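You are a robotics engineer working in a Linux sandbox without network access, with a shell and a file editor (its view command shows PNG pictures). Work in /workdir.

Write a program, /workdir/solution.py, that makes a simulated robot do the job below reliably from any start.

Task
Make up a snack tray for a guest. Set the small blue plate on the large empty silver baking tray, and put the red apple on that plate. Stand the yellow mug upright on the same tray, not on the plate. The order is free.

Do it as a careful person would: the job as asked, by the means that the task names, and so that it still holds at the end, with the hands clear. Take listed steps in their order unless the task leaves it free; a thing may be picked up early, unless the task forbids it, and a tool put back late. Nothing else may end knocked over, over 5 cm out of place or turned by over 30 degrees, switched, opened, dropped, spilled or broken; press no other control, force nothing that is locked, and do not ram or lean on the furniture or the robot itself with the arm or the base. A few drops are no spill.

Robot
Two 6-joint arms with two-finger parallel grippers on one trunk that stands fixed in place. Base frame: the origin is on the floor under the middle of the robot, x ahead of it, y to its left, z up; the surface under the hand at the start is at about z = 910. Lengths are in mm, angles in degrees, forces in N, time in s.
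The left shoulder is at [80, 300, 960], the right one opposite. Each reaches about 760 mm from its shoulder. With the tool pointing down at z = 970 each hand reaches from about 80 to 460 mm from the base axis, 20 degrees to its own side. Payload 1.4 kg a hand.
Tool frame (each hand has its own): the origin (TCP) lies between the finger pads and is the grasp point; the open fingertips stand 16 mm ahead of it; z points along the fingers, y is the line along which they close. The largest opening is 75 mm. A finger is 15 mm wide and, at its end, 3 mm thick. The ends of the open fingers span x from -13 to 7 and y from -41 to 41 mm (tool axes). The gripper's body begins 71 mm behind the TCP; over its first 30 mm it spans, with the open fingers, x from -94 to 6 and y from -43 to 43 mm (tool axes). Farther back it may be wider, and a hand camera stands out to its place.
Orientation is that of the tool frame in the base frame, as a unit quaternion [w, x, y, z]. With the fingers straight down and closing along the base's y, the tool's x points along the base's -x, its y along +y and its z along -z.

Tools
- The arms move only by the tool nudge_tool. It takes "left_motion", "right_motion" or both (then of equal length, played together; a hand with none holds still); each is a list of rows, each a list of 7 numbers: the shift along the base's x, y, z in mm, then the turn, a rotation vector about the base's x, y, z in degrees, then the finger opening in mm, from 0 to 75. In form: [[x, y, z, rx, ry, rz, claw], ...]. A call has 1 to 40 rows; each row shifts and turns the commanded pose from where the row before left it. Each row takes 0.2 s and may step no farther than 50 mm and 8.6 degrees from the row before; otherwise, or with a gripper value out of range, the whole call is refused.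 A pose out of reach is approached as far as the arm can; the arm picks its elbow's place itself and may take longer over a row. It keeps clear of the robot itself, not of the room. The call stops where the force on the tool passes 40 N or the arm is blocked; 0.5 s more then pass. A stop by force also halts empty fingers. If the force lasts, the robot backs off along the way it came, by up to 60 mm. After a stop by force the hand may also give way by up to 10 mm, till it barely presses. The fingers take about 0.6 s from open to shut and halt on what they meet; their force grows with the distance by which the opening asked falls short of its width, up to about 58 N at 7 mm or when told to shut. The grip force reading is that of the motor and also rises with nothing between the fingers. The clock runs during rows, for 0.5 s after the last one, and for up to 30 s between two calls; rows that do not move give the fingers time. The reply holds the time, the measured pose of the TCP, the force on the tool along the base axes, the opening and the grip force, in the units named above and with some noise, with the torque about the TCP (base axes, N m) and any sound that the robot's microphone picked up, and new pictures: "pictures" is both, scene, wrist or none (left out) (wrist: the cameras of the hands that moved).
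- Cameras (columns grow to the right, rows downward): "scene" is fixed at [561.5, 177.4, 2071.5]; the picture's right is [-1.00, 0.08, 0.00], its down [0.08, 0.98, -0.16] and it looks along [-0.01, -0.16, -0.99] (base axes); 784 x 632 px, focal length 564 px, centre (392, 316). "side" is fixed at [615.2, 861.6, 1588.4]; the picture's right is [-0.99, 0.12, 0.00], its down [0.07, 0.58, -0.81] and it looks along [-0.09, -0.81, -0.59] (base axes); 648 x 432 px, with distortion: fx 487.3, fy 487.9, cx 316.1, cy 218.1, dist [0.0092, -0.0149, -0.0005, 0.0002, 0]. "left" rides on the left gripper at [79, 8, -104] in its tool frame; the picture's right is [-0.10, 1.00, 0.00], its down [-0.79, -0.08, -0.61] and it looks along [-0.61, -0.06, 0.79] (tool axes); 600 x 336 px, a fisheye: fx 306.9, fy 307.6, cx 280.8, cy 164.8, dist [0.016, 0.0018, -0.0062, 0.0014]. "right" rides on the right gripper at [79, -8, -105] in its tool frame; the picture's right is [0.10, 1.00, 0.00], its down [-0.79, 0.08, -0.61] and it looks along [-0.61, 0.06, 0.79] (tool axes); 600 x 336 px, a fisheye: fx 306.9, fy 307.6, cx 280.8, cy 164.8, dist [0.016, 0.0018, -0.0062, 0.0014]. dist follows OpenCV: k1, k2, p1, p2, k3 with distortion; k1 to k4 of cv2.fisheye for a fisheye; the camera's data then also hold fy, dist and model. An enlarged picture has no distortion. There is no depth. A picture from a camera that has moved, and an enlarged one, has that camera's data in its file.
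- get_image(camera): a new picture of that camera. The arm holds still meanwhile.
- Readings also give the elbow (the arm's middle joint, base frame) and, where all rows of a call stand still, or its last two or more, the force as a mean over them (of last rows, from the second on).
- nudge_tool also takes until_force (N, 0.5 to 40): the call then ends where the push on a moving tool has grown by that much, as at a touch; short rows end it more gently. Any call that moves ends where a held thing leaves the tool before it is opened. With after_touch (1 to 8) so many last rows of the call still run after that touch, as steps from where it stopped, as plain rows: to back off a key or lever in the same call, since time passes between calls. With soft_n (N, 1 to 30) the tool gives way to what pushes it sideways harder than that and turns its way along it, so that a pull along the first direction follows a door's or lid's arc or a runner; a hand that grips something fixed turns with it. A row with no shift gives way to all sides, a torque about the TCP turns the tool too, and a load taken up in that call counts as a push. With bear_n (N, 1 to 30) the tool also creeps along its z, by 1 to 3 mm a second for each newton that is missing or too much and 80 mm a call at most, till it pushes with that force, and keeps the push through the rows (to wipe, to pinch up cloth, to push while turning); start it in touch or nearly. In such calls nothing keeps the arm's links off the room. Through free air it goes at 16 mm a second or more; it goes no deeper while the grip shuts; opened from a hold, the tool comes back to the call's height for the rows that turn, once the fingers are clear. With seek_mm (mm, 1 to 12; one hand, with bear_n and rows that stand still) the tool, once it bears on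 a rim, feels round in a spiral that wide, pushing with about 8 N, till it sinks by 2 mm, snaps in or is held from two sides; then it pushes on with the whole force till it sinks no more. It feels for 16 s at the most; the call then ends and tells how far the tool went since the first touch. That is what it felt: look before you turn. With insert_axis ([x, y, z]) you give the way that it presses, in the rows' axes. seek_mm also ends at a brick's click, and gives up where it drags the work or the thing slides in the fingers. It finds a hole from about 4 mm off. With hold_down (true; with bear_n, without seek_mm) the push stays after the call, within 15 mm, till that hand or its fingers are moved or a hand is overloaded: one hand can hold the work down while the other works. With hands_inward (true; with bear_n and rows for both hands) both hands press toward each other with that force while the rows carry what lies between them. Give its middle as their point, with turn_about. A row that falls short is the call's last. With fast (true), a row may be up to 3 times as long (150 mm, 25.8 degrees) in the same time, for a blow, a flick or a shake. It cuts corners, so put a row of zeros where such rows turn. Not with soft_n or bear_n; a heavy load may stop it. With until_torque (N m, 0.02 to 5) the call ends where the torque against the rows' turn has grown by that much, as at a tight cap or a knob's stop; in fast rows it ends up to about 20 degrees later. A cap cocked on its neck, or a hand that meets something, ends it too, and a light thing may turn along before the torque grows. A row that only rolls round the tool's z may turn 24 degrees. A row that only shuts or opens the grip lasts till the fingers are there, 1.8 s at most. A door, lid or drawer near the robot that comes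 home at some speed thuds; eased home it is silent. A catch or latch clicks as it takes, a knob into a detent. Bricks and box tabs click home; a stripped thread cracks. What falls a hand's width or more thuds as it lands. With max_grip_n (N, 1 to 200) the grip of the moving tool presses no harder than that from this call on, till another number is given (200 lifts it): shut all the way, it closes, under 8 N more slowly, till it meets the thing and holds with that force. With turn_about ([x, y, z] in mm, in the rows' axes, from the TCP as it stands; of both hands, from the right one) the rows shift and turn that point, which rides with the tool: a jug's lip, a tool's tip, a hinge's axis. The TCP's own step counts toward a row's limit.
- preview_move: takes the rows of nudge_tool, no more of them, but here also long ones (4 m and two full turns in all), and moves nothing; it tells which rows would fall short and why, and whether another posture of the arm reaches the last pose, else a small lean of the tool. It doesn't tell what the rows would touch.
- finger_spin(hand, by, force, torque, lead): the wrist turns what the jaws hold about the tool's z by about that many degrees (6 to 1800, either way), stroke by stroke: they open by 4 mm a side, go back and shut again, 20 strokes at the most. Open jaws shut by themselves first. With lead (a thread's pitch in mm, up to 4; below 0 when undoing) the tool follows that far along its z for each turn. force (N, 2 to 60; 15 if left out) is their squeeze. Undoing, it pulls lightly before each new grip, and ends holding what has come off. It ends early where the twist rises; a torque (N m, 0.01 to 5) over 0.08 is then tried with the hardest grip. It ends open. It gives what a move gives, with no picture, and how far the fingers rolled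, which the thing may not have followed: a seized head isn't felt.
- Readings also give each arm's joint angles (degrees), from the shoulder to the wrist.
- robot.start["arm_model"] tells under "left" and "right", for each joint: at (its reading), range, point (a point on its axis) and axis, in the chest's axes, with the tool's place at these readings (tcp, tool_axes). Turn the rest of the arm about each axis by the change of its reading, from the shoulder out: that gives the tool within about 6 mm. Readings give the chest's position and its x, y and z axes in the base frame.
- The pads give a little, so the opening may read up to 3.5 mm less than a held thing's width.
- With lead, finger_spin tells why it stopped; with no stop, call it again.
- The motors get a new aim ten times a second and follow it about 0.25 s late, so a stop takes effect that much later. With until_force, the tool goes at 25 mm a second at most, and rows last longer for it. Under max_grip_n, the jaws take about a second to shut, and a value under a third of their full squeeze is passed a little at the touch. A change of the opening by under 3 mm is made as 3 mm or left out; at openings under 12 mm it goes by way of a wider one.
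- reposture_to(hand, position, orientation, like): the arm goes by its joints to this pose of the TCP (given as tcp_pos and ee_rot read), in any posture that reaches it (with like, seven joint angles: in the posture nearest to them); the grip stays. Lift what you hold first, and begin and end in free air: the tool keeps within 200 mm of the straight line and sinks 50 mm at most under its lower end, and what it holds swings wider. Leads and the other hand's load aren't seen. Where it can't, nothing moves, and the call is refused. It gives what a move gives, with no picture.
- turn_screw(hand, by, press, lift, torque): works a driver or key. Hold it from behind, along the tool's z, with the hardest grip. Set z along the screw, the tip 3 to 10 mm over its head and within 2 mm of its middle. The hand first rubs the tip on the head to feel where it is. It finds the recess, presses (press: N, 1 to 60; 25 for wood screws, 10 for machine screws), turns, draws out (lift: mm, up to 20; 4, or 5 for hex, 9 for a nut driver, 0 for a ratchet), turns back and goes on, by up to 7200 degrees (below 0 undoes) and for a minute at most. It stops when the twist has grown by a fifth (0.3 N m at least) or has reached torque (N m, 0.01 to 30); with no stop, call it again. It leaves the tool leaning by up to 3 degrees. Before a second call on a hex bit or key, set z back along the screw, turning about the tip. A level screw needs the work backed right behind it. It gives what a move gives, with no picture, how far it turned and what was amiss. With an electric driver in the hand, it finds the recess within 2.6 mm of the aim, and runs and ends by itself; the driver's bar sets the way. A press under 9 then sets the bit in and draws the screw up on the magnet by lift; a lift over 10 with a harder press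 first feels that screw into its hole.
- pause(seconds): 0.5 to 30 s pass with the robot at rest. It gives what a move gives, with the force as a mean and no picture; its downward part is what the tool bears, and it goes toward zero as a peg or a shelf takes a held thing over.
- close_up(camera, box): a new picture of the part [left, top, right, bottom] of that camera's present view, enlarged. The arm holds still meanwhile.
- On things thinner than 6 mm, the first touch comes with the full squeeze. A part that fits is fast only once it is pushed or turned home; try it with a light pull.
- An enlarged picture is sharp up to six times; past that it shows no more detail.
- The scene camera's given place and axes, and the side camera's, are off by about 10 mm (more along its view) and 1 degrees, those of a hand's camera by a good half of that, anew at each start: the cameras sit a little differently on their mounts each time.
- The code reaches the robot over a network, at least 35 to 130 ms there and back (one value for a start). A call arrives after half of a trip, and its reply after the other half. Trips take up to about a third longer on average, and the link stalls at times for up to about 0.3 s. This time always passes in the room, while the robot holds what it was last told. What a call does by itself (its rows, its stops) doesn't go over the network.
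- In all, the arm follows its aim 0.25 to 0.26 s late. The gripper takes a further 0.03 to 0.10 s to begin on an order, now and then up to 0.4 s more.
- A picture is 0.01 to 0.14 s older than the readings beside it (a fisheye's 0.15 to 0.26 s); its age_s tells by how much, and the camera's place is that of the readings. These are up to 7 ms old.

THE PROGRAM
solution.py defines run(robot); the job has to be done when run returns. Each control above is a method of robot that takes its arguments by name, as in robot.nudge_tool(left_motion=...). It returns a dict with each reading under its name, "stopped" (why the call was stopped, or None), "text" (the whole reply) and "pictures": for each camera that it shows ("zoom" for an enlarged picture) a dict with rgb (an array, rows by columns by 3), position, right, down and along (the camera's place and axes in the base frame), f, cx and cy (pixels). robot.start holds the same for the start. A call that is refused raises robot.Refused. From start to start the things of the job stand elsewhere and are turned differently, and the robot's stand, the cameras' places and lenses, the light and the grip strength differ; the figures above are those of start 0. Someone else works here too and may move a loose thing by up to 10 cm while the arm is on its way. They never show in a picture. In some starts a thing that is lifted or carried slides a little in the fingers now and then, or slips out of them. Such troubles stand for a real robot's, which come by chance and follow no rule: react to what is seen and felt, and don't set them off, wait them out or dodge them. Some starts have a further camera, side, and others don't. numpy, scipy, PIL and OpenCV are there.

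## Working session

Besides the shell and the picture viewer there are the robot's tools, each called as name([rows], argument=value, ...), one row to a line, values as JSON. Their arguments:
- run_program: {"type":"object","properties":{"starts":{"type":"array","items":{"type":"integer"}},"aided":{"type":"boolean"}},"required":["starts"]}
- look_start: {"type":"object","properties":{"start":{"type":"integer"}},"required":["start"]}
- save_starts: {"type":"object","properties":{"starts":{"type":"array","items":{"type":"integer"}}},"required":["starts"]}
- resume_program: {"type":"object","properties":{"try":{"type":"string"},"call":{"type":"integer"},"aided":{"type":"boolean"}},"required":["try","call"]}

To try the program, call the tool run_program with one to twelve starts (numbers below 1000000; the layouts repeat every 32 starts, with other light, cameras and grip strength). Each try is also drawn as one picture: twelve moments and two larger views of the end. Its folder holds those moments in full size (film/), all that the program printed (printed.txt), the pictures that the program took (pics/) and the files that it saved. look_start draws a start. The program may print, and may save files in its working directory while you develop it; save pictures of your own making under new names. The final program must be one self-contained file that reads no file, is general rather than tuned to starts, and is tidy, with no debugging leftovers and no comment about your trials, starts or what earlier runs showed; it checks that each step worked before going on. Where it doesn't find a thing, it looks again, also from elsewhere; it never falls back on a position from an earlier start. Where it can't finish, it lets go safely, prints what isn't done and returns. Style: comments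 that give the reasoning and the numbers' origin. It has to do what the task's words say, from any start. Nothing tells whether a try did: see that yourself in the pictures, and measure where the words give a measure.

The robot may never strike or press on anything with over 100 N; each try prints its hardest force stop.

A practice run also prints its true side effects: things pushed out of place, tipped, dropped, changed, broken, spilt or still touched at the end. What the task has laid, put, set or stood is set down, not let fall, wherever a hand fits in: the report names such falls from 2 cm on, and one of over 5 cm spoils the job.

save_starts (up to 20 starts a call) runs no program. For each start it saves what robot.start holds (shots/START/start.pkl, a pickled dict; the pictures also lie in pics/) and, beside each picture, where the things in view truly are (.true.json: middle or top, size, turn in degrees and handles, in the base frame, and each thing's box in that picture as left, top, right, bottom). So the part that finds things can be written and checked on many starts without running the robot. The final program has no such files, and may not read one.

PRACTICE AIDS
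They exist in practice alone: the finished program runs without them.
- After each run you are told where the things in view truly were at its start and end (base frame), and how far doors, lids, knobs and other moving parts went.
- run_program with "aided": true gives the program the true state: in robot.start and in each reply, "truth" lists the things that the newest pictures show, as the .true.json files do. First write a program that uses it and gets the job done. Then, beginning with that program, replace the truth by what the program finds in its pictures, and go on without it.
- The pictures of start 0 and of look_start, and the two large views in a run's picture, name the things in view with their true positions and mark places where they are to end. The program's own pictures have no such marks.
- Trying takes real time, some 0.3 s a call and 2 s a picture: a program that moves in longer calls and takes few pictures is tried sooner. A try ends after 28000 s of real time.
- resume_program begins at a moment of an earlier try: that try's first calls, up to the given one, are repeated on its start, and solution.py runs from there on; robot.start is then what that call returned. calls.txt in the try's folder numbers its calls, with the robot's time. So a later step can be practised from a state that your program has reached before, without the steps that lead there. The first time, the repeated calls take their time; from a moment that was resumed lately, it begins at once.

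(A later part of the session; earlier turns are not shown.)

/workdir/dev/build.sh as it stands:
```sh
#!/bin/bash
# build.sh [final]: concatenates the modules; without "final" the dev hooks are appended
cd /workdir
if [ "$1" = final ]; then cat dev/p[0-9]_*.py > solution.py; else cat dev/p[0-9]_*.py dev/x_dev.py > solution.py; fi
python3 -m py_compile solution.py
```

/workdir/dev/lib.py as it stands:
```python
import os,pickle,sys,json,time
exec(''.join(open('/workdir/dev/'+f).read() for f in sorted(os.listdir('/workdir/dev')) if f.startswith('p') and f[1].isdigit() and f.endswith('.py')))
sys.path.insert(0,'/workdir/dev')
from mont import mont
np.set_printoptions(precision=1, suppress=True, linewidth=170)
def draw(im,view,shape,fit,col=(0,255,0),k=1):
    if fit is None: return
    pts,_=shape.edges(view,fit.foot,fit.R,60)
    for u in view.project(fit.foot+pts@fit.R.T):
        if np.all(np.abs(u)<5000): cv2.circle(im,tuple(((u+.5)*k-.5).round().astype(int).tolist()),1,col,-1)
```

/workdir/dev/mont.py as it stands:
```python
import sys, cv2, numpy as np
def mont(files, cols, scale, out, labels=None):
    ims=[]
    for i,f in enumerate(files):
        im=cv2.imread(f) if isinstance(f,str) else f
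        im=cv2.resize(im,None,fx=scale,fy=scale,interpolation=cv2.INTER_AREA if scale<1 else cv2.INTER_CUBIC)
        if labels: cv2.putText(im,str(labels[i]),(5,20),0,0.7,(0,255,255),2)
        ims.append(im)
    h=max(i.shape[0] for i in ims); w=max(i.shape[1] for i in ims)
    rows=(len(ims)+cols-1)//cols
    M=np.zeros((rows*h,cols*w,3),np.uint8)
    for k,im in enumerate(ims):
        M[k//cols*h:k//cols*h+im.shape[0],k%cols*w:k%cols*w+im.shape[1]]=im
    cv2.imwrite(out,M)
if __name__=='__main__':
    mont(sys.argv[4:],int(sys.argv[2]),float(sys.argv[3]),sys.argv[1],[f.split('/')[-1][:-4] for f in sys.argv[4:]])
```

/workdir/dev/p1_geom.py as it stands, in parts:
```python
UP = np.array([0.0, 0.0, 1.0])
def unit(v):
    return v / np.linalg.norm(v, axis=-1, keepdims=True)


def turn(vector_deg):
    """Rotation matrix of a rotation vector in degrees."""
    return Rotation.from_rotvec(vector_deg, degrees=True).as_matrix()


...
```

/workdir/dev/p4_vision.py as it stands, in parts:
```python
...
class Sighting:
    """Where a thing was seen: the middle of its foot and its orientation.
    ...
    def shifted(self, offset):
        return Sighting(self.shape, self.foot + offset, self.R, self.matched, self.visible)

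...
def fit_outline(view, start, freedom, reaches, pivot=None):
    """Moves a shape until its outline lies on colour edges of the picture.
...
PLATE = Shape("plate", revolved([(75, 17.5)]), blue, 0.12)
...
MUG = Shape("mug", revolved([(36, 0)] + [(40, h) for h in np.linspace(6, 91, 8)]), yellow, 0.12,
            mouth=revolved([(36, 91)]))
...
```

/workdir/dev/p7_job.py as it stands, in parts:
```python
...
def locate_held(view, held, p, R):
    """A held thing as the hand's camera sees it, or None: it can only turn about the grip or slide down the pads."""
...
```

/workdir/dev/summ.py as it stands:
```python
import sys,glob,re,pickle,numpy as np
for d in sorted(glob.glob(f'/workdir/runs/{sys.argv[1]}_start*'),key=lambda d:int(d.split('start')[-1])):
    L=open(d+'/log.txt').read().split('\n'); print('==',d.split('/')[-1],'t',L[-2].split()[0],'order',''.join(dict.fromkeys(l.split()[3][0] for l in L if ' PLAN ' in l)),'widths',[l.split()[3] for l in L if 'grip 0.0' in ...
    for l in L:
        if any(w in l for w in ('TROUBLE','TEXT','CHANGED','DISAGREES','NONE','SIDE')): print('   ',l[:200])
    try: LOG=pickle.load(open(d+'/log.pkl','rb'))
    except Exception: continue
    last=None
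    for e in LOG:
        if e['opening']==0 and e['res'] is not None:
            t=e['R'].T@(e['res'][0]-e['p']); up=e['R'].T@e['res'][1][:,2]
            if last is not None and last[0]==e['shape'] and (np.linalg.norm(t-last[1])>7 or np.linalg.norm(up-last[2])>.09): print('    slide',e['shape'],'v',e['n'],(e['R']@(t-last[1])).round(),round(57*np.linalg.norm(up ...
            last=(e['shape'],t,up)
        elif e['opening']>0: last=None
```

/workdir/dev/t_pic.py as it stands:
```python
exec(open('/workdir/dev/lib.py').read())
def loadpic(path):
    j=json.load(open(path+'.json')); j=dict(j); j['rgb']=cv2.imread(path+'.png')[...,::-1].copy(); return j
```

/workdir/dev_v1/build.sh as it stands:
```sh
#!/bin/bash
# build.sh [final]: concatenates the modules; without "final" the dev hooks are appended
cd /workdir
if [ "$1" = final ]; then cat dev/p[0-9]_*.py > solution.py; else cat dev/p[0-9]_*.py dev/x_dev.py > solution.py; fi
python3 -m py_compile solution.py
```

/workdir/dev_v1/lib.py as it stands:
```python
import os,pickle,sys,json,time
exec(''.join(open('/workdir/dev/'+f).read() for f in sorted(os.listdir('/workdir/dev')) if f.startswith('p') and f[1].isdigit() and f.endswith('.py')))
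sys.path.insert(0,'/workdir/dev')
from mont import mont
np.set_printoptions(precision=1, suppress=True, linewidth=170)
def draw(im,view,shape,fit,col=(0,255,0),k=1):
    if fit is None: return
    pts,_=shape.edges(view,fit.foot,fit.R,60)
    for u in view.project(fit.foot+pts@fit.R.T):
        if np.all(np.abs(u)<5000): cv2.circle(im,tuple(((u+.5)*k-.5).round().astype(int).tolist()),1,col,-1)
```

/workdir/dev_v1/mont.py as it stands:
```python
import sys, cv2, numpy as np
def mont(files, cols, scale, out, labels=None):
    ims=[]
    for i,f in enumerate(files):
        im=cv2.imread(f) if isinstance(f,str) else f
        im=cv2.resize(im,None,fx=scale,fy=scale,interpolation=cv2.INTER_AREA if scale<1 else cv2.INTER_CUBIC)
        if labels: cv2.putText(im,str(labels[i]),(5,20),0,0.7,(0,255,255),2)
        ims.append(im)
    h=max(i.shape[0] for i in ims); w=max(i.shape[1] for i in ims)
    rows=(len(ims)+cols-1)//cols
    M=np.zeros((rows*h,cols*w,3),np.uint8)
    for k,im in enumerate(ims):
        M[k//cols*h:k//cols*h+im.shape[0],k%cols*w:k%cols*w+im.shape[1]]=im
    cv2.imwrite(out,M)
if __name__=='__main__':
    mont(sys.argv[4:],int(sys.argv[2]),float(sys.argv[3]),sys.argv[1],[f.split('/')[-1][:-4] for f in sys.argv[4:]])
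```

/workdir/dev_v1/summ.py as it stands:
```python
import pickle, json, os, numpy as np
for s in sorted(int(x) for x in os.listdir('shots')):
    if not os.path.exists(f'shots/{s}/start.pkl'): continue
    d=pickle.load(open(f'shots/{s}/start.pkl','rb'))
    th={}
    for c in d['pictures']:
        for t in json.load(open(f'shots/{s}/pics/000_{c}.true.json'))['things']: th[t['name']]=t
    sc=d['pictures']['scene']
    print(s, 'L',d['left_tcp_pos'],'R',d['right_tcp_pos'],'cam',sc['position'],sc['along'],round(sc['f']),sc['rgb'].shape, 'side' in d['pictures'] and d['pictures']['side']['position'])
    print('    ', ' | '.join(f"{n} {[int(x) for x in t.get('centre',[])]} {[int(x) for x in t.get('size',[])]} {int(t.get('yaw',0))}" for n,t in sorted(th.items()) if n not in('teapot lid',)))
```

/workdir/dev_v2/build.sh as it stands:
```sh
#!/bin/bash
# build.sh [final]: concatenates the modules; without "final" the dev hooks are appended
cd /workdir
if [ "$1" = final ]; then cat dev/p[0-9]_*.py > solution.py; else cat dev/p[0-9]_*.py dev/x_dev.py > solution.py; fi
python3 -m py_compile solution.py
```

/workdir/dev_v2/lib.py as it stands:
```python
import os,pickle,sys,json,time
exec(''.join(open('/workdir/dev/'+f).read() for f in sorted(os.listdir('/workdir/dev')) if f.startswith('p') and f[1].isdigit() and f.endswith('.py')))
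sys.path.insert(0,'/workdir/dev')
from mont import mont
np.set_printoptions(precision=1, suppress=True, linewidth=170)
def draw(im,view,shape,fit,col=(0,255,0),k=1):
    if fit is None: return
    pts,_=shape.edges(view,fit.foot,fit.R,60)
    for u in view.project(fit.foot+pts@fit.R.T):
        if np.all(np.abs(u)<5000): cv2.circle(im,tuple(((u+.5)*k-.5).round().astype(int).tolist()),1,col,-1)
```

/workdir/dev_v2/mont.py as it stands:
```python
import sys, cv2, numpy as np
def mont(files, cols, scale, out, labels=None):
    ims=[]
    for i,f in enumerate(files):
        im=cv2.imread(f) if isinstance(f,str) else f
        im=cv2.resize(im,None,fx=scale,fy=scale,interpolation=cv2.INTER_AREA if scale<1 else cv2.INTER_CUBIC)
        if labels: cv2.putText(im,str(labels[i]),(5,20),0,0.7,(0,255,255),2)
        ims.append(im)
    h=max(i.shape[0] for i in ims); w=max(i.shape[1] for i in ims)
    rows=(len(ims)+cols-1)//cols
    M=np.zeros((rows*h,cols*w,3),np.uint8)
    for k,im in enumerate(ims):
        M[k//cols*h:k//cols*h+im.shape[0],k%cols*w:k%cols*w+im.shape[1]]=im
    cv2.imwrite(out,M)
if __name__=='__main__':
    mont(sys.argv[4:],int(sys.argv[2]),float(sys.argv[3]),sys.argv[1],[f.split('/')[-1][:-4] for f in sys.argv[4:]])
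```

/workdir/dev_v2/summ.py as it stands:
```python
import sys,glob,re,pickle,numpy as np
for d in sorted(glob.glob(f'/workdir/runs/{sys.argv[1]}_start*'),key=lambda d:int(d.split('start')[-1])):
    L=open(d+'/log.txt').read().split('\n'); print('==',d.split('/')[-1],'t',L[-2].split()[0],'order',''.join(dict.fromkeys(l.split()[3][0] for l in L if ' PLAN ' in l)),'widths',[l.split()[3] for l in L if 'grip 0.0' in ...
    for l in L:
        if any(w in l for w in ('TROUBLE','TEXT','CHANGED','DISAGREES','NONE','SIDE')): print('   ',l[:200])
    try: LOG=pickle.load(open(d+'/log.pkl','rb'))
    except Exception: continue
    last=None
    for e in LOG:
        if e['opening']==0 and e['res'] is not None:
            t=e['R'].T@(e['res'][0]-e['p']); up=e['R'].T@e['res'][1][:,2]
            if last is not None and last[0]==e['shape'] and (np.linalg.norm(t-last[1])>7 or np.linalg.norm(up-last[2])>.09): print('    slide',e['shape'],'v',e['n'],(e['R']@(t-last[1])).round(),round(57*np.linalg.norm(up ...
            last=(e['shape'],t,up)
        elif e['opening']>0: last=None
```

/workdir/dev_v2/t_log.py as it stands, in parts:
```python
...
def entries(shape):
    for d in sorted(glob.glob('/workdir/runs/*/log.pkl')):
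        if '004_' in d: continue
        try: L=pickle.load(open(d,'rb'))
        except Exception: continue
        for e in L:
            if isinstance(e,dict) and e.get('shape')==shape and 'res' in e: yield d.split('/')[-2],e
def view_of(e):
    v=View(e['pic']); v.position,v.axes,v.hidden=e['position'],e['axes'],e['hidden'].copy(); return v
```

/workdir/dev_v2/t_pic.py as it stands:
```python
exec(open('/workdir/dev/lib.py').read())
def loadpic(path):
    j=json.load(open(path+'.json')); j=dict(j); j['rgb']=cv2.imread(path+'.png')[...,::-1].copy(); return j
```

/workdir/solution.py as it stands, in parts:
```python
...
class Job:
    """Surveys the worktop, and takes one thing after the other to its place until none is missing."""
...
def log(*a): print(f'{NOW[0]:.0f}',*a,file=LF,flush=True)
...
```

run_program(starts=[192,193,194,196,198,200,207,208,212,213,216,222], aided=true)

```text
start 192: the program ran to its end; ended at 194 s after 126 calls; force stops 0; side effects: none; picture: runs/020_start192/film.png
truly, at the start (base frame, mm): small plate middle [557.0, -352.0, 934.0], turned -14.0 degrees; baking tray middle [639.0, 119.0, 919.0], turned -179.0 degrees; eating apple middle [569.0, 369.0, 940.0], turned -100.0 degrees; mug middle [449.0, 415.0, 956.0], turned 161.0 degrees; granite worktop saver middle [530.0, -350.0, 917.0], turned -178.0 degrees; teapot lid middle [578.0, -745.0, 1037.0], turned -180.0 degrees; lettuce heart middle [728.0, 420.0, 933.0], turned -180.0 degrees; teapot middle [572.0, -748.0, 969.0], turned -152.0 degrees
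truly, at the end (base frame, mm): small plate middle [662.0, 142.0, 924.0], turned 30.0 degrees; baking tray middle [639.0, 119.0, 919.0], turned -179.0 degrees; eating apple middle [677.0, 137.0, 949.0], turned -137.0 degrees; mug middle [529.0, 90.0, 960.0], turned 113.0 degrees; granite worktop saver middle [530.0, -350.0, 917.0], turned -178.0 degrees
The snack tray is made up.

start 193: the program ran to its end; ended at 176 s after 128 calls; force stops 0; side effects: none; picture: runs/020_start193/film.png
truly, at the start (base frame, mm): small plate middle [517.0, -316.0, 934.0], turned -127.0 degrees; baking tray middle [535.0, 82.0, 919.0], turned -6.0 degrees; eating apple middle [651.0, 392.0, 940.0], turned 123.0 degrees; mug middle [477.0, 426.0, 956.0], turned -99.0 degrees; granite worktop saver middle [580.0, -300.0, 917.0], turned -178.0 degrees; wrapped biscuit middle [663.0, -168.0, 937.0], turned -160.0 degrees; wrapped biscuit middle [665.0, -165.0, 928.0], turned -120.0 degrees; crockery cupboard left door middle [394.0, 362.0, 498.0], turned to 0.0 degrees (shut 0.0, open 100.0); crockery cupboard right door middle [394.0, -154.0, 498.0], turned to 0.0 degrees (shut 0.0, open 88.0)
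truly, at the end (base frame, mm): small plate middle [557.0, 103.0, 924.0], turned -80.0 degrees; baking tray middle [535.0, 82.0, 919.0], turned -6.0 degrees; eating apple middle [565.0, 101.0, 949.0], turned 49.0 degrees; mug middle [422.0, 68.0, 960.0], turned -153.0 degrees; granite worktop saver middle [580.0, -300.0, 917.0], turned -178.0 degrees
truly, parts that move: crockery cupboard left door turns from 0 (shut) to 100 (open) degrees: 0 at the start, 0 to 0 on the way, 0 at the end; crockery cupboard right door turns from 0 (shut) to 88 (open) degrees: 0 at the start, 0 to 0 on the way, 0 at the end
The snack tray is made up.

start 194: the program ran to its end; ended at 207 s after 141 calls; force stops 0; side effects: none; picture: runs/020_start194/film.png
truly, at the start (base frame, mm): small plate middle [571.0, -424.0, 934.0], turned -117.0 degrees; baking tray middle [580.0, 20.0, 919.0], turned -180.0 degrees; eating apple middle [713.0, 282.0, 940.0], turned 2.0 degrees; mug middle [458.0, 321.0, 956.0], turned -90.0 degrees; granite worktop saver middle [580.0, -400.0, 917.0], turned -178.0 degrees; crockery cupboard left door middle [394.0, 262.0, 498.0], turned to 0.0 degrees (shut 0.0, open 100.0); sink cupboard left door middle [132.0, -612.0, 498.0], turned to 0.0 degrees (shut 0.0, open 84.0)
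truly, at the end (base frame, mm): small plate middle [606.0, 45.0, 924.0], turned -81.0 degrees; baking tray middle [580.0, 20.0, 919.0], turned -180.0 degrees; eating apple middle [611.0, 45.0, 949.0], turned -29.0 degrees; mug middle [466.0, -27.0, 960.0], turned -138.0 degrees; granite worktop saver middle [580.0, -400.0, 917.0], turned -178.0 degrees
truly, parts that move: crockery cupboard left door turns from 0 (shut) to 100 (open) degrees: 0 at the start, 0 to 0 on the way, 0 at the end; sink cupboard left door turns from 0 (shut) to 84 (open) degrees: 0 at the start, 0 to 0 on the way, 0 at the end
Looking again: the plate has moved
The snack tray is made up.

start 196: the program ran to its end; ended at 192 s after 131 calls; force stops 0; side effects: none; picture: runs/020_start196/film.png
truly, at the start (base frame, mm): small plate middle [580.0, -427.0, 934.0], turned -141.0 degrees; baking tray middle [565.0, 60.0, 919.0], turned -1.0 degrees; eating apple middle [668.0, 354.0, 940.0], turned 100.0 degrees; mug middle [554.0, 283.0, 956.0], turned 85.0 degrees; granite worktop saver middle [580.0, -400.0, 917.0], turned -178.0 degrees; wrapped biscuit middle [663.0, -268.0, 937.0], turned -160.0 degrees; wrapped biscuit middle [665.0, -265.0, 928.0], turned -120.0 degrees; crockery cupboard left door middle [394.0, 262.0, 498.0], turned to 0.0 degrees (shut 0.0, open 100.0); crockery cupboard right door middle [394.0, -254.0, 498.0], turned to 0.0 degrees (shut 0.0, open 88.0)
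truly, at the end (base frame, mm): small plate middle [603.0, 87.0, 924.0], turned -107.0 degrees; baking tray middle [565.0, 60.0, 919.0], turned -1.0 degrees; eating apple middle [622.0, 87.0, 949.0], turned 67.0 degrees; mug middle [467.0, 51.0, 960.0], turned 63.0 degrees; granite worktop saver middle [580.0, -400.0, 917.0], turned -178.0 degrees
truly, parts that move: crockery cupboard left door turns from 0 (shut) to 100 (open) degrees: 0 at the start, 0 to 0 on the way, 0 at the end; crockery cupboard right door turns from 0 (shut) to 88 (open) degrees: 0 at the start, 0 to 0 on the way, 0 at the end
The snack tray is made up.

start 198: the program ran to its end; ended at 179 s after 127 calls; force stops 0; side effects: none; picture: runs/020_start198/film.png
truly, at the start (base frame, mm): small plate middle [479.0, -501.0, 934.0], turned 8.0 degrees; baking tray middle [538.0, 1.0, 919.0], turned 2.0 degrees; eating apple middle [688.0, 198.0, 940.0], turned -167.0 degrees; mug middle [392.0, 253.0, 956.0], turned -22.0 degrees; granite worktop saver middle [530.0, -450.0, 917.0], turned -178.0 degrees; wrapped biscuit middle [613.0, -318.0, 937.0], turned -160.0 degrees; wrapped biscuit middle [615.0, -315.0, 928.0], turned -120.0 degrees; lettuce heart middle [728.0, 320.0, 933.0], turned -180.0 degrees
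truly, at the end (base frame, mm): small plate middle [584.0, 25.0, 924.0], turned 68.0 degrees; baking tray middle [538.0, 1.0, 919.0], turned 2.0 degrees; eating apple middle [594.0, 18.0, 949.0], turned 175.0 degrees; mug middle [440.0, 35.0, 960.0], turned -40.0 degrees; granite worktop saver middle [530.0, -450.0, 917.0], turned -178.0 degrees; wrapped biscuit middle [613.0, -318.0, 937.0], turned -160.0 degrees; wrapped biscuit middle [615.0, -315.0, 928.0], turned -120.0 degrees
The snack tray is made up.

start 200: the program ran to its end; ended at 203 s after 141 calls; force stops 0; side effects: none; picture: runs/020_start200/film.png
truly, at the start (base frame, mm): small plate middle [499.0, -373.0, 934.0], turned -134.0 degrees; baking tray middle [574.0, 77.0, 919.0], turned 165.0 degrees; eating apple middle [679.0, 328.0, 940.0], turned -127.0 degrees; mug middle [485.0, 386.0, 956.0], turned -80.0 degrees; granite worktop saver middle [530.0, -350.0, 917.0], turned -178.0 degrees; teapot lid middle [578.0, -745.0, 1037.0], turned -180.0 degrees; lettuce heart middle [728.0, 420.0, 933.0], turned -180.0 degrees
truly, at the end (base frame, mm): small plate middle [608.0, 98.0, 924.0], turned -97.0 degrees; baking tray middle [574.0, 77.0, 919.0], turned 165.0 degrees; eating apple middle [613.0, 97.0, 949.0], turned -158.0 degrees; mug middle [441.0, 53.0, 960.0], turned -131.0 degrees; granite worktop saver middle [530.0, -350.0, 917.0], turned -178.0 degrees; wrapped biscuit middle [613.0, -218.0, 937.0], turned -160.0 degrees
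Looking again: the plate has moved
The snack tray is made up.

start 207: the program ran to its end; ended at 215 s after 148 calls; force stops 0; side effects: none; picture: runs/020_start207/film.png
truly, at the start (base frame, mm): small plate middle [448.0, -450.0, 934.0], turned -106.0 degrees; baking tray middle [492.0, -81.0, 919.0], turned 170.0 degrees; eating apple middle [580.0, 226.0, 940.0], turned -89.0 degrees; mug middle [406.0, 178.0, 956.0], turned -98.0 degrees; granite worktop saver middle [530.0, -550.0, 917.0], turned -178.0 degrees; wrapped biscuit middle [613.0, -418.0, 937.0], turned -160.0 degrees; wrapped biscuit middle [615.0, -415.0, 928.0], turned -120.0 degrees; lettuce heart middle [728.0, 220.0, 933.0], turned -180.0 degrees
truly, at the end (base frame, mm): small plate middle [534.0, -51.0, 924.0], turned -50.0 degrees; baking tray middle [492.0, -81.0, 919.0], turned 170.0 degrees; eating apple middle [533.0, -55.0, 949.0], turned -107.0 degrees; mug middle [364.0, -91.0, 960.0], turned -135.0 degrees; granite worktop saver middle [530.0, -550.0, 917.0], turned -178.0 degrees; wrapped biscuit middle [613.0, -418.0, 937.0], turned -160.0 degrees; wrapped biscuit middle [615.0, -415.0, 928.0], turned -120.0 degrees
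truly, parts that move: crockery cupboard right door turns from 0 (shut) to 88 (open) degrees: 0 at the start, 0 to 0 on the way, 0 at the end
Looking again: the mug has moved
The snack tray is made up.

start 208: the program ran to its end; ended at 189 s after 128 calls; force stops 0; side effects: none; picture: runs/020_start208/film.png
truly, at the start (base frame, mm): small plate middle [490.0, -401.0, 934.0], turned -5.0 degrees; baking tray middle [596.0, -121.0, 919.0], turned -178.0 degrees; eating apple middle [731.0, 139.0, 940.0], turned -58.0 degrees; mug middle [433.0, 325.0, 956.0], turned 134.0 degrees; granite worktop saver middle [580.0, -500.0, 917.0], turned -178.0 degrees; crockery cupboard left door middle [394.0, 162.0, 498.0], turned to 0.0 degrees (shut 0.0, open 100.0); sink cupboard left door middle [132.0, -712.0, 498.0], turned to 0.0 degrees (shut 0.0, open 84.0); wrapped biscuit middle [663.0, -368.0, 937.0], turned -160.0 degrees; wrapped biscuit middle [665.0, -365.0, 928.0], turned -120.0 degrees
truly, at the end (base frame, mm): small plate middle [624.0, -98.0, 924.0], turned 30.0 degrees; baking tray middle [596.0, -121.0, 919.0], turned -178.0 degrees; eating apple middle [628.0, -103.0, 949.0], turned -97.0 degrees; mug middle [497.0, -53.0, 960.0], turned 71.0 degrees; granite worktop saver middle [580.0, -500.0, 917.0], turned -178.0 degrees
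truly, parts that move: crockery cupboard left door turns from 0 (shut) to 100 (open) degrees: 0 at the start, 0 to 0 on the way, 0 at the end; sink cupboard left door turns from 0 (shut) to 84 (open) degrees: 0 at the start, 0 to 0 on the way, 0 at the end; crockery cupboard right door turns from 0 (shut) to 88 (open) degrees: 0 at the start, 0 to 0 on the way, 0 at the end
The snack tray is made up.

start 212: the program ran to its end; ended at 201 s after 130 calls; force stops 0; side effects: none; picture: runs/020_start212/film.png
truly, at the start (base frame, mm): small plate middle [514.0, -251.0, 934.0], turned 118.0 degrees; baking tray middle [608.0, 87.0, 919.0], turned 12.0 degrees; eating apple middle [581.0, 346.0, 940.0], turned 120.0 degrees; mug middle [434.0, 456.0, 956.0], turned -105.0 degrees; granite worktop saver middle [580.0, -350.0, 917.0], turned -178.0 degrees; wrapped biscuit middle [663.0, -218.0, 937.0], turned -160.0 degrees; wrapped biscuit middle [665.0, -215.0, 928.0], turned -120.0 degrees; crockery cupboard left door middle [394.0, 312.0, 498.0], turned to 0.0 degrees (shut 0.0, open 100.0); crockery cupboard right door middle [394.0, -204.0, 498.0], turned to 0.0 degrees (shut 0.0, open 88.0)
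truly, at the end (base frame, mm): small plate middle [646.0, 120.0, 924.0], turned 141.0 degrees; baking tray middle [608.0, 87.0, 919.0], turned 12.0 degrees; eating apple middle [656.0, 112.0, 949.0], turned 106.0 degrees; mug middle [484.0, 100.0, 960.0], turned -140.0 degrees; granite worktop saver middle [580.0, -350.0, 917.0], turned -178.0 degrees
truly, parts that move: crockery cupboard left door turns from 0 (shut) to 100 (open) degrees: 0 at the start, 0 to 0 on the way, 0 at the end; crockery cupboard right door turns from 0 (shut) to 88 (open) degrees: 0 at the start, 0 to 0 on the way, 0 at the end
Looking again: the apple is not where it was
The snack tray is made up.

start 213: the program ran to its end; ended at 176 s after 121 calls; force stops 0; side effects: none; picture: runs/020_start213/film.png
truly, at the start (base frame, mm): small plate middle [503.0, -393.0, 934.0], turned 64.0 degrees; baking tray middle [479.0, 47.0, 919.0], turned 169.0 degrees; eating apple middle [716.0, 348.0, 940.0], turned -173.0 degrees; mug middle [461.0, 390.0, 956.0], turned -126.0 degrees; granite worktop saver middle [530.0, -350.0, 917.0], turned -178.0 degrees; teapot lid middle [578.0, -745.0, 1037.0], turned -180.0 degrees; lettuce heart middle [728.0, 420.0, 933.0], turned -180.0 degrees
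truly, at the end (base frame, mm): small plate middle [554.0, 59.0, 924.0], turned 112.0 degrees; baking tray middle [479.0, 47.0, 919.0], turned 170.0 degrees; eating apple middle [560.0, 55.0, 949.0], turned 106.0 degrees; mug middle [356.0, 37.0, 960.0], turned 170.0 degrees; granite worktop saver middle [530.0, -350.0, 917.0], turned -178.0 degrees
The snack tray is made up.

start 216: the program ran to its end; ended at 183 s after 125 calls; force stops 0; side effects: none; picture: runs/020_start216/film.png
truly, at the start (base frame, mm): small plate middle [490.0, -287.0, 934.0], turned -4.0 degrees; baking tray middle [624.0, 85.0, 919.0], turned -177.0 degrees; eating apple middle [738.0, 310.0, 940.0], turned -118.0 degrees; mug middle [426.0, 322.0, 956.0], turned 20.0 degrees; granite worktop saver middle [580.0, -350.0, 917.0], turned -178.0 degrees; wrapped biscuit middle [663.0, -218.0, 937.0], turned -160.0 degrees; wrapped biscuit middle [665.0, -215.0, 928.0], turned -120.0 degrees; crockery cupboard right door middle [394.0, -204.0, 498.0], turned to 0.0 degrees (shut 0.0, open 88.0)
truly, at the end (base frame, mm): small plate middle [647.0, 111.0, 924.0], turned 10.0 degrees; baking tray middle [624.0, 85.0, 919.0], turned -177.0 degrees; eating apple middle [653.0, 106.0, 949.0], turned -130.0 degrees; mug middle [546.0, 26.0, 960.0], turned -15.0 degrees; granite worktop saver middle [580.0, -350.0, 917.0], turned -178.0 degrees
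truly, parts that move: crockery cupboard right door turns from 0 (shut) to 88 (open) degrees: 0 at the start, 0 to 0 on the way, 0 at the end
The snack tray is made up.

start 222: the program ran to its end; ended at 185 s after 130 calls; force stops 0; side effects: none; picture: runs/020_start222/film.png
truly, at the start (base frame, mm): small plate middle [520.0, -295.0, 934.0], turned -156.0 degrees; baking tray middle [579.0, 26.0, 919.0], turned -12.0 degrees; eating apple middle [634.0, 269.0, 940.0], turned -34.0 degrees; mug middle [425.0, 279.0, 956.0], turned 160.0 degrees; granite worktop saver middle [580.0, -400.0, 917.0], turned -178.0 degrees; wrapped biscuit middle [663.0, -268.0, 937.0], turned -160.0 degrees; wrapped biscuit middle [665.0, -265.0, 928.0], turned -120.0 degrees; crockery cupboard right door middle [394.0, -254.0, 498.0], turned to 0.0 degrees (shut 0.0, open 88.0); crockery cupboard left door middle [394.0, 262.0, 498.0], turned to 0.0 degrees (shut 0.0, open 100.0)
truly, at the end (base frame, mm): small plate middle [604.0, 45.0, 924.0], turned -123.0 degrees; baking tray middle [579.0, 26.0, 919.0], turned -12.0 degrees; eating apple middle [613.0, 38.0, 949.0], turned -63.0 degrees; mug middle [452.0, 11.0, 960.0], turned 127.0 degrees; granite worktop saver middle [580.0, -400.0, 917.0], turned -178.0 degrees
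truly, parts that move: crockery cupboard right door turns from 0 (shut) to 88 (open) degrees: 0 at the start, 0 to 0 on the way, 0 at the end; crockery cupboard left door turns from 0 (shut) to 100 (open) degrees: 0 at the start, 0 to 0 on the way, 0 at the end
The snack tray is made up.
```

```bash
cd /workdir; python3 dev/summ.py 020 2>&1 | cut -c1-180 | head -70; cat dev/t_log.py
```

```text
== 020_start192 t 190 order pma widths ['4.4', '8.3', '62.4'] surveys 5
    110  v15 locate mug NONE T[488.7 298.7 989. ] tilt2 yaw145
== 020_start193 t 172 order pma widths ['3.4', '6.5', '63.4'] surveys 5
    51  v8 locate plate NONE T[551.  96. 950.] tilt2 yaw-81
    100  v15 locate mug NONE T[ 459.8  258.1 1008. ] tilt2 yaw-123
    103  v16 locate mug NONE T[ 449.4  163.  1012. ] tilt4 yaw-138
== 020_start194 t 202 order pma widths ['4.8', '6.5', '64.8'] surveys 6
    28 TROUBLE the plate has moved
== 020_start196 t 188 order pma widths ['3.6', '5.8', '64.4'] surveys 5
== 020_start198 t 175 order pam widths ['3.7', '64.9', '4.4'] surveys 5
== 020_start200 t 199 order pam widths ['4.0', '63.3', '5.7'] surveys 6
    23 TROUBLE the plate has moved
    173  v23 locate mug NONE T[ 470.5  291.8 1005. ] tilt3 yaw-98
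    177  v24 locate mug NONE T[ 459.5  182.8 1002. ] tilt3 yaw-111
== 020_start207 t 211 order pma widths ['3.5', '7.4', '63.9'] surveys 6
    46  v7 locate plate NONE T[ 510. -203.  960.] tilt13 yaw-74
    51  v8 locate plate NONE T[520. -72. 943.] tilt16 yaw-53
    92  v12 locate mug NONE T[468.5 181.8 956. ] tilt0 yaw-98
    92 TROUBLE the mug has moved
== 020_start208 t 184 order pam widths ['3.2', '60.6', '7.4'] surveys 5
    40  v5 locate plate NONE T[ 500. -389.  958.] tilt3 yaw7
    44  v6 locate plate NONE T[ 540. -289.  950.] tilt2 yaw15
    47  v7 locate plate NONE T[ 582. -188.  945.] tilt4 yaw23
    52  v8 locate plate NONE T[ 614. -104.  942.] tilt3 yaw29
== 020_start212 t 196 order pam widths ['3.5', '64.3', '4.8'] surveys 6
    84 v10 CHANGED tray [607.3  78.6 910. ] 12 m1.00 | plate [645.8 111.1 914. ] m0.87 | mug [439.8 465.9 910. ] m0.96 h-105 | apple [639.9 307.5 910. ] m1.00
    87    offset [0. 0. 0.] DISAGREES
    87 TROUBLE the apple is not where it was
    180  v24 locate mug NONE T[ 496.8  109.6 1006. ] tilt2 yaw-140
== 020_start213 t 172 order pma widths ['3.4', '6.8', '64.2'] surveys 5
    47  v8 locate plate NONE T[518. -58. 953.] tilt2 yaw100
    52  v9 locate plate NONE T[551.  54. 958.] tilt5 yaw111
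    99  v16 locate mug NONE T[ 422.4  216.3 1006. ] tilt1 yaw-156
    103  v17 locate mug NONE T[ 396.8  125.5 1003. ] tilt1 yaw-172
== 020_start216 t 178 order pam widths ['5.5', '63.6', '8.1'] surveys 5
== 020_start222 t 181 order pma widths ['3.5', '6.1', '63.2'] surveys 5
exec(open('/workdir/dev/t_pic.py').read())
import glob
def entries(shape):
    for d in sorted(glob.glob('/workdir/runs/*/log.pkl')):
        if '004_' in d: continue
        try: L=pickle.load(open(d,'rb'))
        except Exception: continue
        for e in L:
            if isinstance(e,dict) and e.get('shape')==shape and 'res' in e: yield d.split('/')[-2],e
def view_of(e):
    v=View(e['pic']); v.position,v.axes,v.hidden=e['position'],e['axes'],e['hidden'].copy(); return v
```

```bash
cd /workdir; sed -n 1,200p runs/020_start207/log.txt | grep -n "" | sed -n 12,36p | cut -c1-230; echo; sed -n 12,34p runs/020_start208/log.txt | cut -c1-230; python3 dev/mont.py view/m.png 3 0.8 runs/020_start207/v0[678]_plate.jpg runs/020_start208/v0[578]_plate.jpg
```

```text
12:28  v3 locate plate [ 445.3 -446.8  931.1] d [ 1.1 -0.5 -0.5] up [-0.9  0.4] m0.99 v0.79 tool [ -4.3  31.6 102.2] w20.2 T[ 448. -450.  934.] tilt0 yaw-106
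13:32  v4 locate plate [ 445.2 -446.5  931.3] d [-0.1  0.3  0.2] up [-0.8  0.3] m1.00 v0.78 tool [-4.1 34.1 83.7] w20.2 T[ 448. -450.  934.] tilt0 yaw-106
14:32    offset [8.4 1.4 7.3] 
15:34    grip 0.0 3.5 53.1 [ 384.3 -417.7  954.4]
16:39  v5 locate plate [ 446.9 -446.   958.4] d [ 0.5  1.1 -1.8] up [1.4 6.5] m0.98 v0.60 tool [-2.3 31.6 62.2] w3.5 T[ 450. -448.  961.] tilt7 yaw-103
17:41    move 9 to [ 404.6 -312.   968.3] tilt 59.0 err [ 0.6 -1.6 -0.3] zmax 968.0
18:42  v6 locate plate [ 474.2 -319.4  945.5] d [-0.1 -0.4 -0.1] up [1.4 5.3] m0.93 v0.60 tool [-2.7 31.5 62.1] w3.5 T[ 479. -322.  949.] tilt6 yaw-83
19:45    move 10 to [ 426.1 -208.   984.2] tilt 58.0 err [1.9 2.4 2.6] zmax 984.0
20:46  v7 locate plate NONE T[ 510. -203.  960.] tilt13 yaw-74
21:46    bearings [-3.6 14.6  7.3]
22:50    move 9 to [444.7 -99.9 982.1] tilt 55.0 err [ 1.3 -2.2 -0.8] zmax 982.0
23:51  v8 locate plate NONE T[520. -72. 943.] tilt16 yaw-53
24:51    bearings [-7.6  6.8  7.3]
25:55   LOWER to [441.5 -99.1 948.2] tilt 58.0 yaw 43
26:67      down [967.2, 964.8, 963.0, 959.2, 955.6, 951.9, 949.9, 947.6, 945.7, 943.8, 942.0, 941.0]
27:69    grip 20.0 20.0 0.0 [456.  -89.6 944.6]
28:76    move 18 to [ 222.8 -393.9 1064.2] tilt 33.0 err [-1.5  1.3 -2.5] zmax 1064.0
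29:76 v9 SURVEY tray [470.7 -80.  910. ] -9 m0.76 | plate [519.9 -46.7 914. ] m0.90 | mug [385.2 204.7 910. ] m0.89 h-95 | apple [561. 236. 910.] m0.93 clutter 133
30:76 PLAN left mug mug_first True cost 0.0 0.01 tilt 22.0 yaw -16 y [0.3 1.  0. ]
31:84    move 10 to [ 375.7  247.1 1090.4] tilt 21.0 err [ 3.1  1.1 -3.1] zmax 1103.0
32:87  v10 locate mug [404.3 196.  902.8] d [19.1 -8.8 -7.2] up [ 1.4 -0.1] m0.85 v0.90 tool [ 13.1 -42.4 144.3] w40.0 T[408.5 195.8 956. ] tilt0 yaw-98
33:87    offset [19.1 -8.8 -7.2] 
34:87 PLAN left mug mug_first True cost 0.04 0.06 tilt 26.0 yaw -17 y [0.3 1.  0. ]
35:90  v11 locate mug [406.5 195.1 903. ] d [ 2.2 -0.9  0.2] up [1.5 0.3] m0.83 v0.87 tool [ 25.4 -37.3 114.4] w40.0 T[408.5 195.8 956. ] tilt0 yaw-98
36:92  v12 locate mug NONE T[468.5 181.8 956. ] tilt0 yaw-98

30  v3 locate plate [ 493.5 -393.   905.1] d [0.9 1.3 2.1] up [ 2.6 -0.9] m1.00 v0.74 tool [ -4.3  31.5 102.7] w19.9 T[ 490. -401.  934.] tilt0 yaw-5
33  v4 locate plate [ 494.2 -394.2  905.3] d [ 0.7 -1.2  0.2] up [ 2.7 -0.8] m1.00 v0.76 tool [-5.6 32.5 83.7] w19.9 T[ 490. -401.  934.] tilt0 yaw-5
33    offset [  5.9 -10.  -18.7] 
35    settle [ 428.  -374.8  928.6] err [-2.9 -0.6 -3.2] [ 0.2  0.9 -0. ] sag [ 0.7  0.1 -0.4 -1.5 -0.6  0.3]
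36    grip 0.0 3.2 58.7 [ 433.4 -375.8  933.7]
40  v5 locate plate NONE T[ 500. -389.  958.] tilt3 yaw7
43    move 8 to [ 472.3 -288.3  951.8] tilt 57.0 err [-1.2  0.3 -2.7] zmax 952.0
44  v6 locate plate NONE T[ 540. -289.  950.] tilt2 yaw15
46    move 8 to [ 511.5 -199.3  951.8] tilt 58.0 err [-0.4 -0.1 -0.9] zmax 952.0
47  v7 locate plate NONE T[ 582. -188.  945.] tilt4 yaw23
47    bearings [ -1.2 -24.6 -18.7]
51    move 8 to [ 544.7 -124.   943.8] tilt 60.0 err [ 0.6 -1.4  1.3] zmax 944.0
52  v8 locate plate NONE T[ 614. -104.  942.] tilt3 yaw29
52    bearings [ -0.6 -23.4 -18.7]
55   LOWER to [ 545.2 -122.9  911.8] tilt 59.0 yaw 12
61      down [930.6, 928.9, 926.6, 924.5, 923.2, 922.0]
62    grip 20.0 20.1 0.0 [ 553.6 -120.9  922.2]
70    move 18 to [ 222.7 -394.1 1064.2] tilt 33.0 err [-2.7  0.6 -1. ] zmax 1064.0
70 v9 SURVEY tray [ 597.9 -108.9  910. ] 1 m1.00 | plate [626.6 -87.3 914. ] m1.00 | mug [452.6 327.7 910. ] m0.93 h135 | apple [736.3 147.4 910. ] m1.00 clutter 130
70 PLAN left apple mug_first False cost 1.85 2.19 tilt 61.0 yaw -23 y [0.6 0.7 0.4]
80    move 19 to [ 658.6  178.3 1010.3] tilt 61.0 err [ 3.5  6.4 -2. ] zmax 1107.0
83  v10 locate apple [731.8 132.1 927.1] d [ -4.5 -15.3  17.1] up [ 0. -0.] m0.98 v1.00 tool [ -8.1 -20.1  98.9] w75.0 T[731. 139. 940.] tilt0 yaw-58
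83    offset [ -4.5 -15.3  17.1] 
```

View /workdir/view/m.png

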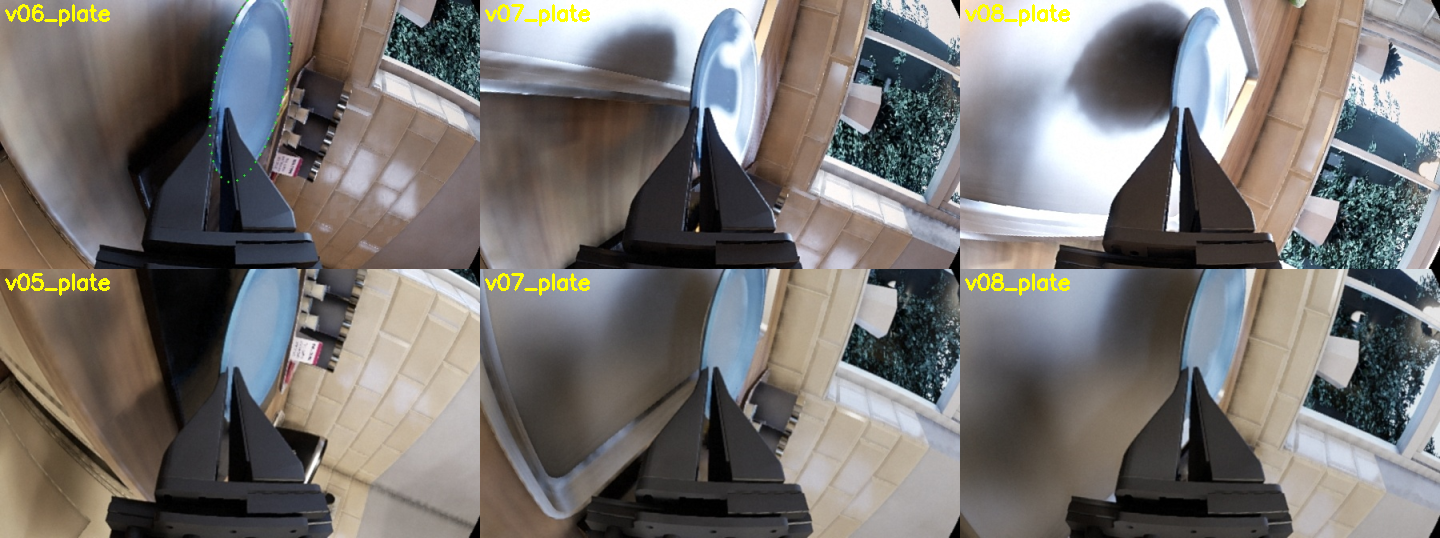

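```bash
cd /workdir; cat > dev/t_held.py <<'E'
exec(open('/workdir/dev/t_log.py').read())
import multiprocessing as mp
SH={'plate':PLATE,'mug':MUG}; NM={'plate':'small plate','mug':'mug'}
def new(view, held, p, R):
    down = unit(R[2, 1] * R[:, 1] - UP)
    starts=[held.shifted(s*down) for s in ((0,10,20) if held.shape is MUG else (0,))]
    for a in (-24,-12,12,24):
        c=turn(a*R[:,1]); starts.append(Sighting(held.shape,p+c@(held.foot-p),c@held.R))
    return [fit_outline(view, s, [2, 2, 2, 5, 5, 5], (8, 5, 4, 3, 3), pivot=p) for s in starts]
def one(x):
    d,e=x; v=view_of(e); held=Sighting(SH[e['shape']],e['foot'],e['footR']); t=e['truth'].get(NM[e['shape']])
    old=locate_held(v,held,e['p'],e['R']); fits=new(v,held,e['p'],e['R'])
    return dict(d=d,n=e['n'],truth=t and t['tilt'],held=held.tilt,old=old and (old.matched,old.tilt),fits=[(f.matched,f.visible,f.tilt,np.linalg.norm(f.foot-held.foot),(f.foot-held.foot)[2]) for f in fits])
if __name__=='__main__':
    X=[(d,e) for d,e in entries(sys.argv[1]) if e['opening']==0 and d[:3] in('015','016','019','020')]
    with mp.Pool(2) as P: out=P.map(one,X)
    pickle.dump(out,open(f'/tmp/held_{sys.argv[1]}.pkl','wb'))
    print(len(out),'old found',sum(o['old'] is not None for o in out))
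    n=0
    for o in out:
        f=o['fits']; k=max(range(len(f)),key=lambda k:f[k][0]+0.15*(k==0)); n+=f[k][0]>=0.75
        if k or f[k][0]<0.75 or (o['truth'] is not None and abs(o['truth']-f[k][2])>6): print(o['d'][9:],o['n'],'T',o['truth'],'held%.0f'%o['held'],'k',k,'m%.2f v%.2f tilt%.0f d%.0f dz%.0f'%f[k],'m0 %.2f'%f[0][0])
    print('new found',n)
E
OMP_NUM_THREADS=1 python3 dev/t_held.py plate
```

```text
196 old found 177
101 8 T 2 held1 k 0 m0.49 v0.54 tilt3 d4 dz3 m0 0.49
101 9 T 3 held3 k 4 m0.93 v0.51 tilt20 d45 dz-11 m0 0.47
106 7 T 3 held3 k 0 m0.48 v0.62 tilt4 d3 dz-2 m0 0.48
106 8 T 2 held1 k 0 m0.59 v0.60 tilt1 d4 dz-0 m0 0.59
106 9 T 3 held0 k 0 m0.51 v0.63 tilt2 d3 dz0 m0 0.51
127 7 T 2 held2 k 1 m0.94 v0.52 tilt6 d7 dz2 m0 0.76
99 8 T 2 held3 k 0 m0.58 v0.58 tilt2 d2 dz0 m0 0.58
99 9 T 4 held0 k 4 m0.58 v0.56 tilt14 d29 dz2 m0 0.42
133 14 T 1 held2 k 0 m0.68 v0.63 tilt2 d1 dz-0 m0 0.68
148 5 T 1 held5 k 0 m1.00 v0.57 tilt7 d3 dz3 m0 1.00
173 9 T None held0 k 4 m0.88 v0.58 tilt10 d16 dz-4 m0 0.60
183 9 T None held3 k 4 m0.62 v0.52 tilt13 d30 dz-1 m0 0.42
193 8 T 2 held3 k 0 m0.71 v0.58 tilt5 d4 dz-2 m0 0.71
207 7 T 13 held4 k 2 m0.76 v0.64 tilt14 d18 dz0 m0 0.58
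207 8 T 16 held6 k 1 m0.68 v0.62 tilt15 d19 dz-9 m0 0.37
208 5 T 3 held2 k 4 m0.85 v0.52 tilt4 d21 dz-6 m0 0.57
208 6 T 2 held2 k 4 m1.00 v0.53 tilt4 d16 dz-7 m0 0.58
208 7 T 4 held1 k 4 m0.66 v0.52 tilt9 d28 dz-11 m0 0.00
208 8 T 3 held1 k 4 m0.63 v0.60 tilt12 d21 dz-5 m0 0.00
212 5 T 1 held6 k 0 m0.95 v0.62 tilt7 d2 dz-1 m0 0.95
212 8 T 7 held0 k 0 m0.86 v0.63 tilt0 d1 dz0 m0 0.86
213 8 T 2 held2 k 0 m0.47 v0.67 tilt4 d3 dz-2 m0 0.47
213 9 T 5 held0 k 0 m0.58 v0.69 tilt1 d2 dz0 m0 0.58
222 5 T 0 held5 k 0 m1.00 v0.69 tilt6 d1 dz-0 m0 1.00
new found 182
```

```bash
cd /workdir; OMP_NUM_THREADS=1 python3 dev/t_plan.py $(seq 0 31) | awk '{print}' | sed 's/ h[0-9]*\/[0-9]*//g' | awk '{for(i=1;i<=NF;i++) if($i ~ /^c[0-9]/ && substr($i,2)+0>=0.7){print; break}}'; python3 - <<'E'
import json,numpy as np
o=[]
for s in range(32):
    th={t['name']:t for t in json.load(open(f'shots/{s}/pics/000_scene.true.json'))['things']}
    a=th['eating apple']['centre']; o.append((round(float(np.hypot(a[0]-80,a[1]-300))),s))
print(sorted(o)[::-1][:10])
E
```

```text
9 | rP c0.0 t60 g27 r25 c0.0 t60 g17 r30 d40 | lA c3.4 t64 g9 r2 c0.3 t58 g11 r63 d82 | lM c0.1 t30 g65 r23 c0.0 t30 g64 r25 d45 sep42 1s
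12 | rP c0.0 t60 g27 r28 c0.7 t60 g17 r20 d40 | lM c0.4 t38 g64 r52 c0.3 t38 g55 r16 d45 | lA c0.3 t40 g9 r25 c0.3 t46 g11 r14 d82 sep33 2s
14 | rP c0.0 t60 g27 r32 c3.0 t60 g17 r30 d30 | lM c1.0 t50 g63 r62 c1.5 t50 g50 r13 d35 | lA c0.4 t52 g18 r47 c0.7 t59 g13 r11 d72 sep28 3s
16 | rP c0.0 t60 g27 r22 c2.3 t60 g9 r31 d40 | lA c1.8 t61 g10 r11 c0.2 t61 g15 r13 d77 | lM c0.5 t38 g64 r44 c0.7 t38 g51 r17 d35 sep31 2s
19 | rP c0.0 t60 g27 r21 c1.8 t60 g13 r25 d30 | lM c0.8 t46 g64 r47 c1.0 t46 g59 r14 d35 | lA c0.4 t52 g18 r69 c0.5 t53 g13 r13 d72 sep28 3s
21 | rP c0.0 t60 g27 r24 c0.0 t57 g9 r31 d50 | lA c1.1 t55 g8 r12 c0.0 t55 g14 r69 d92 | lM c0.0 t22 g66 r28 c0.0 t22 g66 r28 d55 sep38 1s
24 | rP c0.0 t60 g27 r20 c0.5 t60 g8 r20 d40 | lA c1.5 t55 g13 r4 c0.0 t55 g14 r32 d82 | lM c0.2 t34 g65 r47 c0.2 t34 g54 r15 d45 sep33 2s
31 | rP c0.0 t60 g27 r23 c1.1 t60 g17 r25 d40 | lM c0.4 t38 g64 r52 c0.4 t38 g53 r14 d45 | lA c0.4 t52 g18 r40 c0.3 t52 g13 r14 d82 sep31 2s
[(704, 9), (671, 16), (658, 24), (638, 21), (633, 2), (618, 26), (616, 6), (600, 8), (595, 17), (592, 11)]
```

```bash
cd /workdir; cat > dev/x_again.py <<'E'

# ---- re-pick the plate with the apple on it ----
_missing=Job.missing; LEFT=[2]
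def missing(job):
    m=_missing(job)
    if not m and LEFT[0]: LEFT[0]-=1; log('FORCE PLATE'); return [PLATE]
    return m
Job.missing=missing
E
dev/build.sh; cat dev/x_again.py >> solution.py
```

```text
(no output)
```

run_program(starts=[225,227], aided=true)

```text
start 225: the program ran to its end; ended at 225 s after 176 calls; force stops 0; side effects: none; picture: runs/021_start225/film.png
truly, at the start (base frame, mm): small plate middle [517.0, -316.0, 934.0], turned -127.0 degrees; baking tray middle [530.0, 84.0, 919.0], turned -5.0 degrees; eating apple middle [651.0, 392.0, 940.0], turned 123.0 degrees; mug middle [477.0, 426.0, 956.0], turned -99.0 degrees; granite worktop saver middle [580.0, -300.0, 917.0], turned -178.0 degrees; wrapped biscuit middle [663.0, -168.0, 937.0], turned -160.0 degrees; wrapped biscuit middle [665.0, -165.0, 928.0], turned -120.0 degrees; crockery cupboard left door middle [394.0, 362.0, 498.0], turned to 0.0 degrees (shut 0.0, open 100.0); crockery cupboard right door middle [394.0, -154.0, 498.0], turned to 0.0 degrees (shut 0.0, open 88.0)
truly, at the end (base frame, mm): small plate middle [582.0, 53.0, 924.0], turned -100.0 degrees; baking tray middle [530.0, 84.0, 919.0], turned -5.0 degrees; eating apple middle [596.0, 66.0, 949.0], turned 74.0 degrees; mug middle [414.0, 71.0, 960.0], turned -152.0 degrees; granite worktop saver middle [580.0, -300.0, 917.0], turned -178.0 degrees
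truly, parts that move: crockery cupboard left door turns from 0 (shut) to 100 (open) degrees: 0 at the start, 0 to 0 on the way, 0 at the end; crockery cupboard right door turns from 0 (shut) to 88 (open) degrees: 0 at the start, 0 to 0 on the way, 0 at the end
The snack tray is made up.

start 227: the program ran to its end; ended at 219 s after 163 calls; force stops 0; side effects: none; picture: runs/021_start227/film.png
truly, at the start (base frame, mm): small plate middle [511.0, -333.0, 934.0], turned 89.0 degrees; baking tray middle [544.0, 107.0, 919.0], turned -167.0 degrees; eating apple middle [642.0, 465.0, 940.0], turned -62.0 degrees; mug middle [433.0, 380.0, 956.0], turned -133.0 degrees; granite worktop saver middle [580.0, -300.0, 917.0], turned -178.0 degrees; crockery cupboard left door middle [394.0, 362.0, 498.0], turned to 0.0 degrees (shut 0.0, open 100.0); teapot lid middle [628.0, -695.0, 1037.0], turned -180.0 degrees; teapot middle [622.0, -698.0, 969.0], turned -152.0 degrees
truly, at the end (base frame, mm): small plate middle [614.0, 132.0, 924.0], turned 122.0 degrees; baking tray middle [544.0, 107.0, 919.0], turned -167.0 degrees; eating apple middle [630.0, 129.0, 949.0], turned -82.0 degrees; mug middle [435.0, 54.0, 960.0], turned 171.0 degrees; granite worktop saver middle [580.0, -300.0, 917.0], turned -178.0 degrees
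truly, parts that move: crockery cupboard left door turns from 0 (shut) to 100 (open) degrees: 0 at the start, 0 to 0 on the way, 0 at the end
The snack tray is made up.
```

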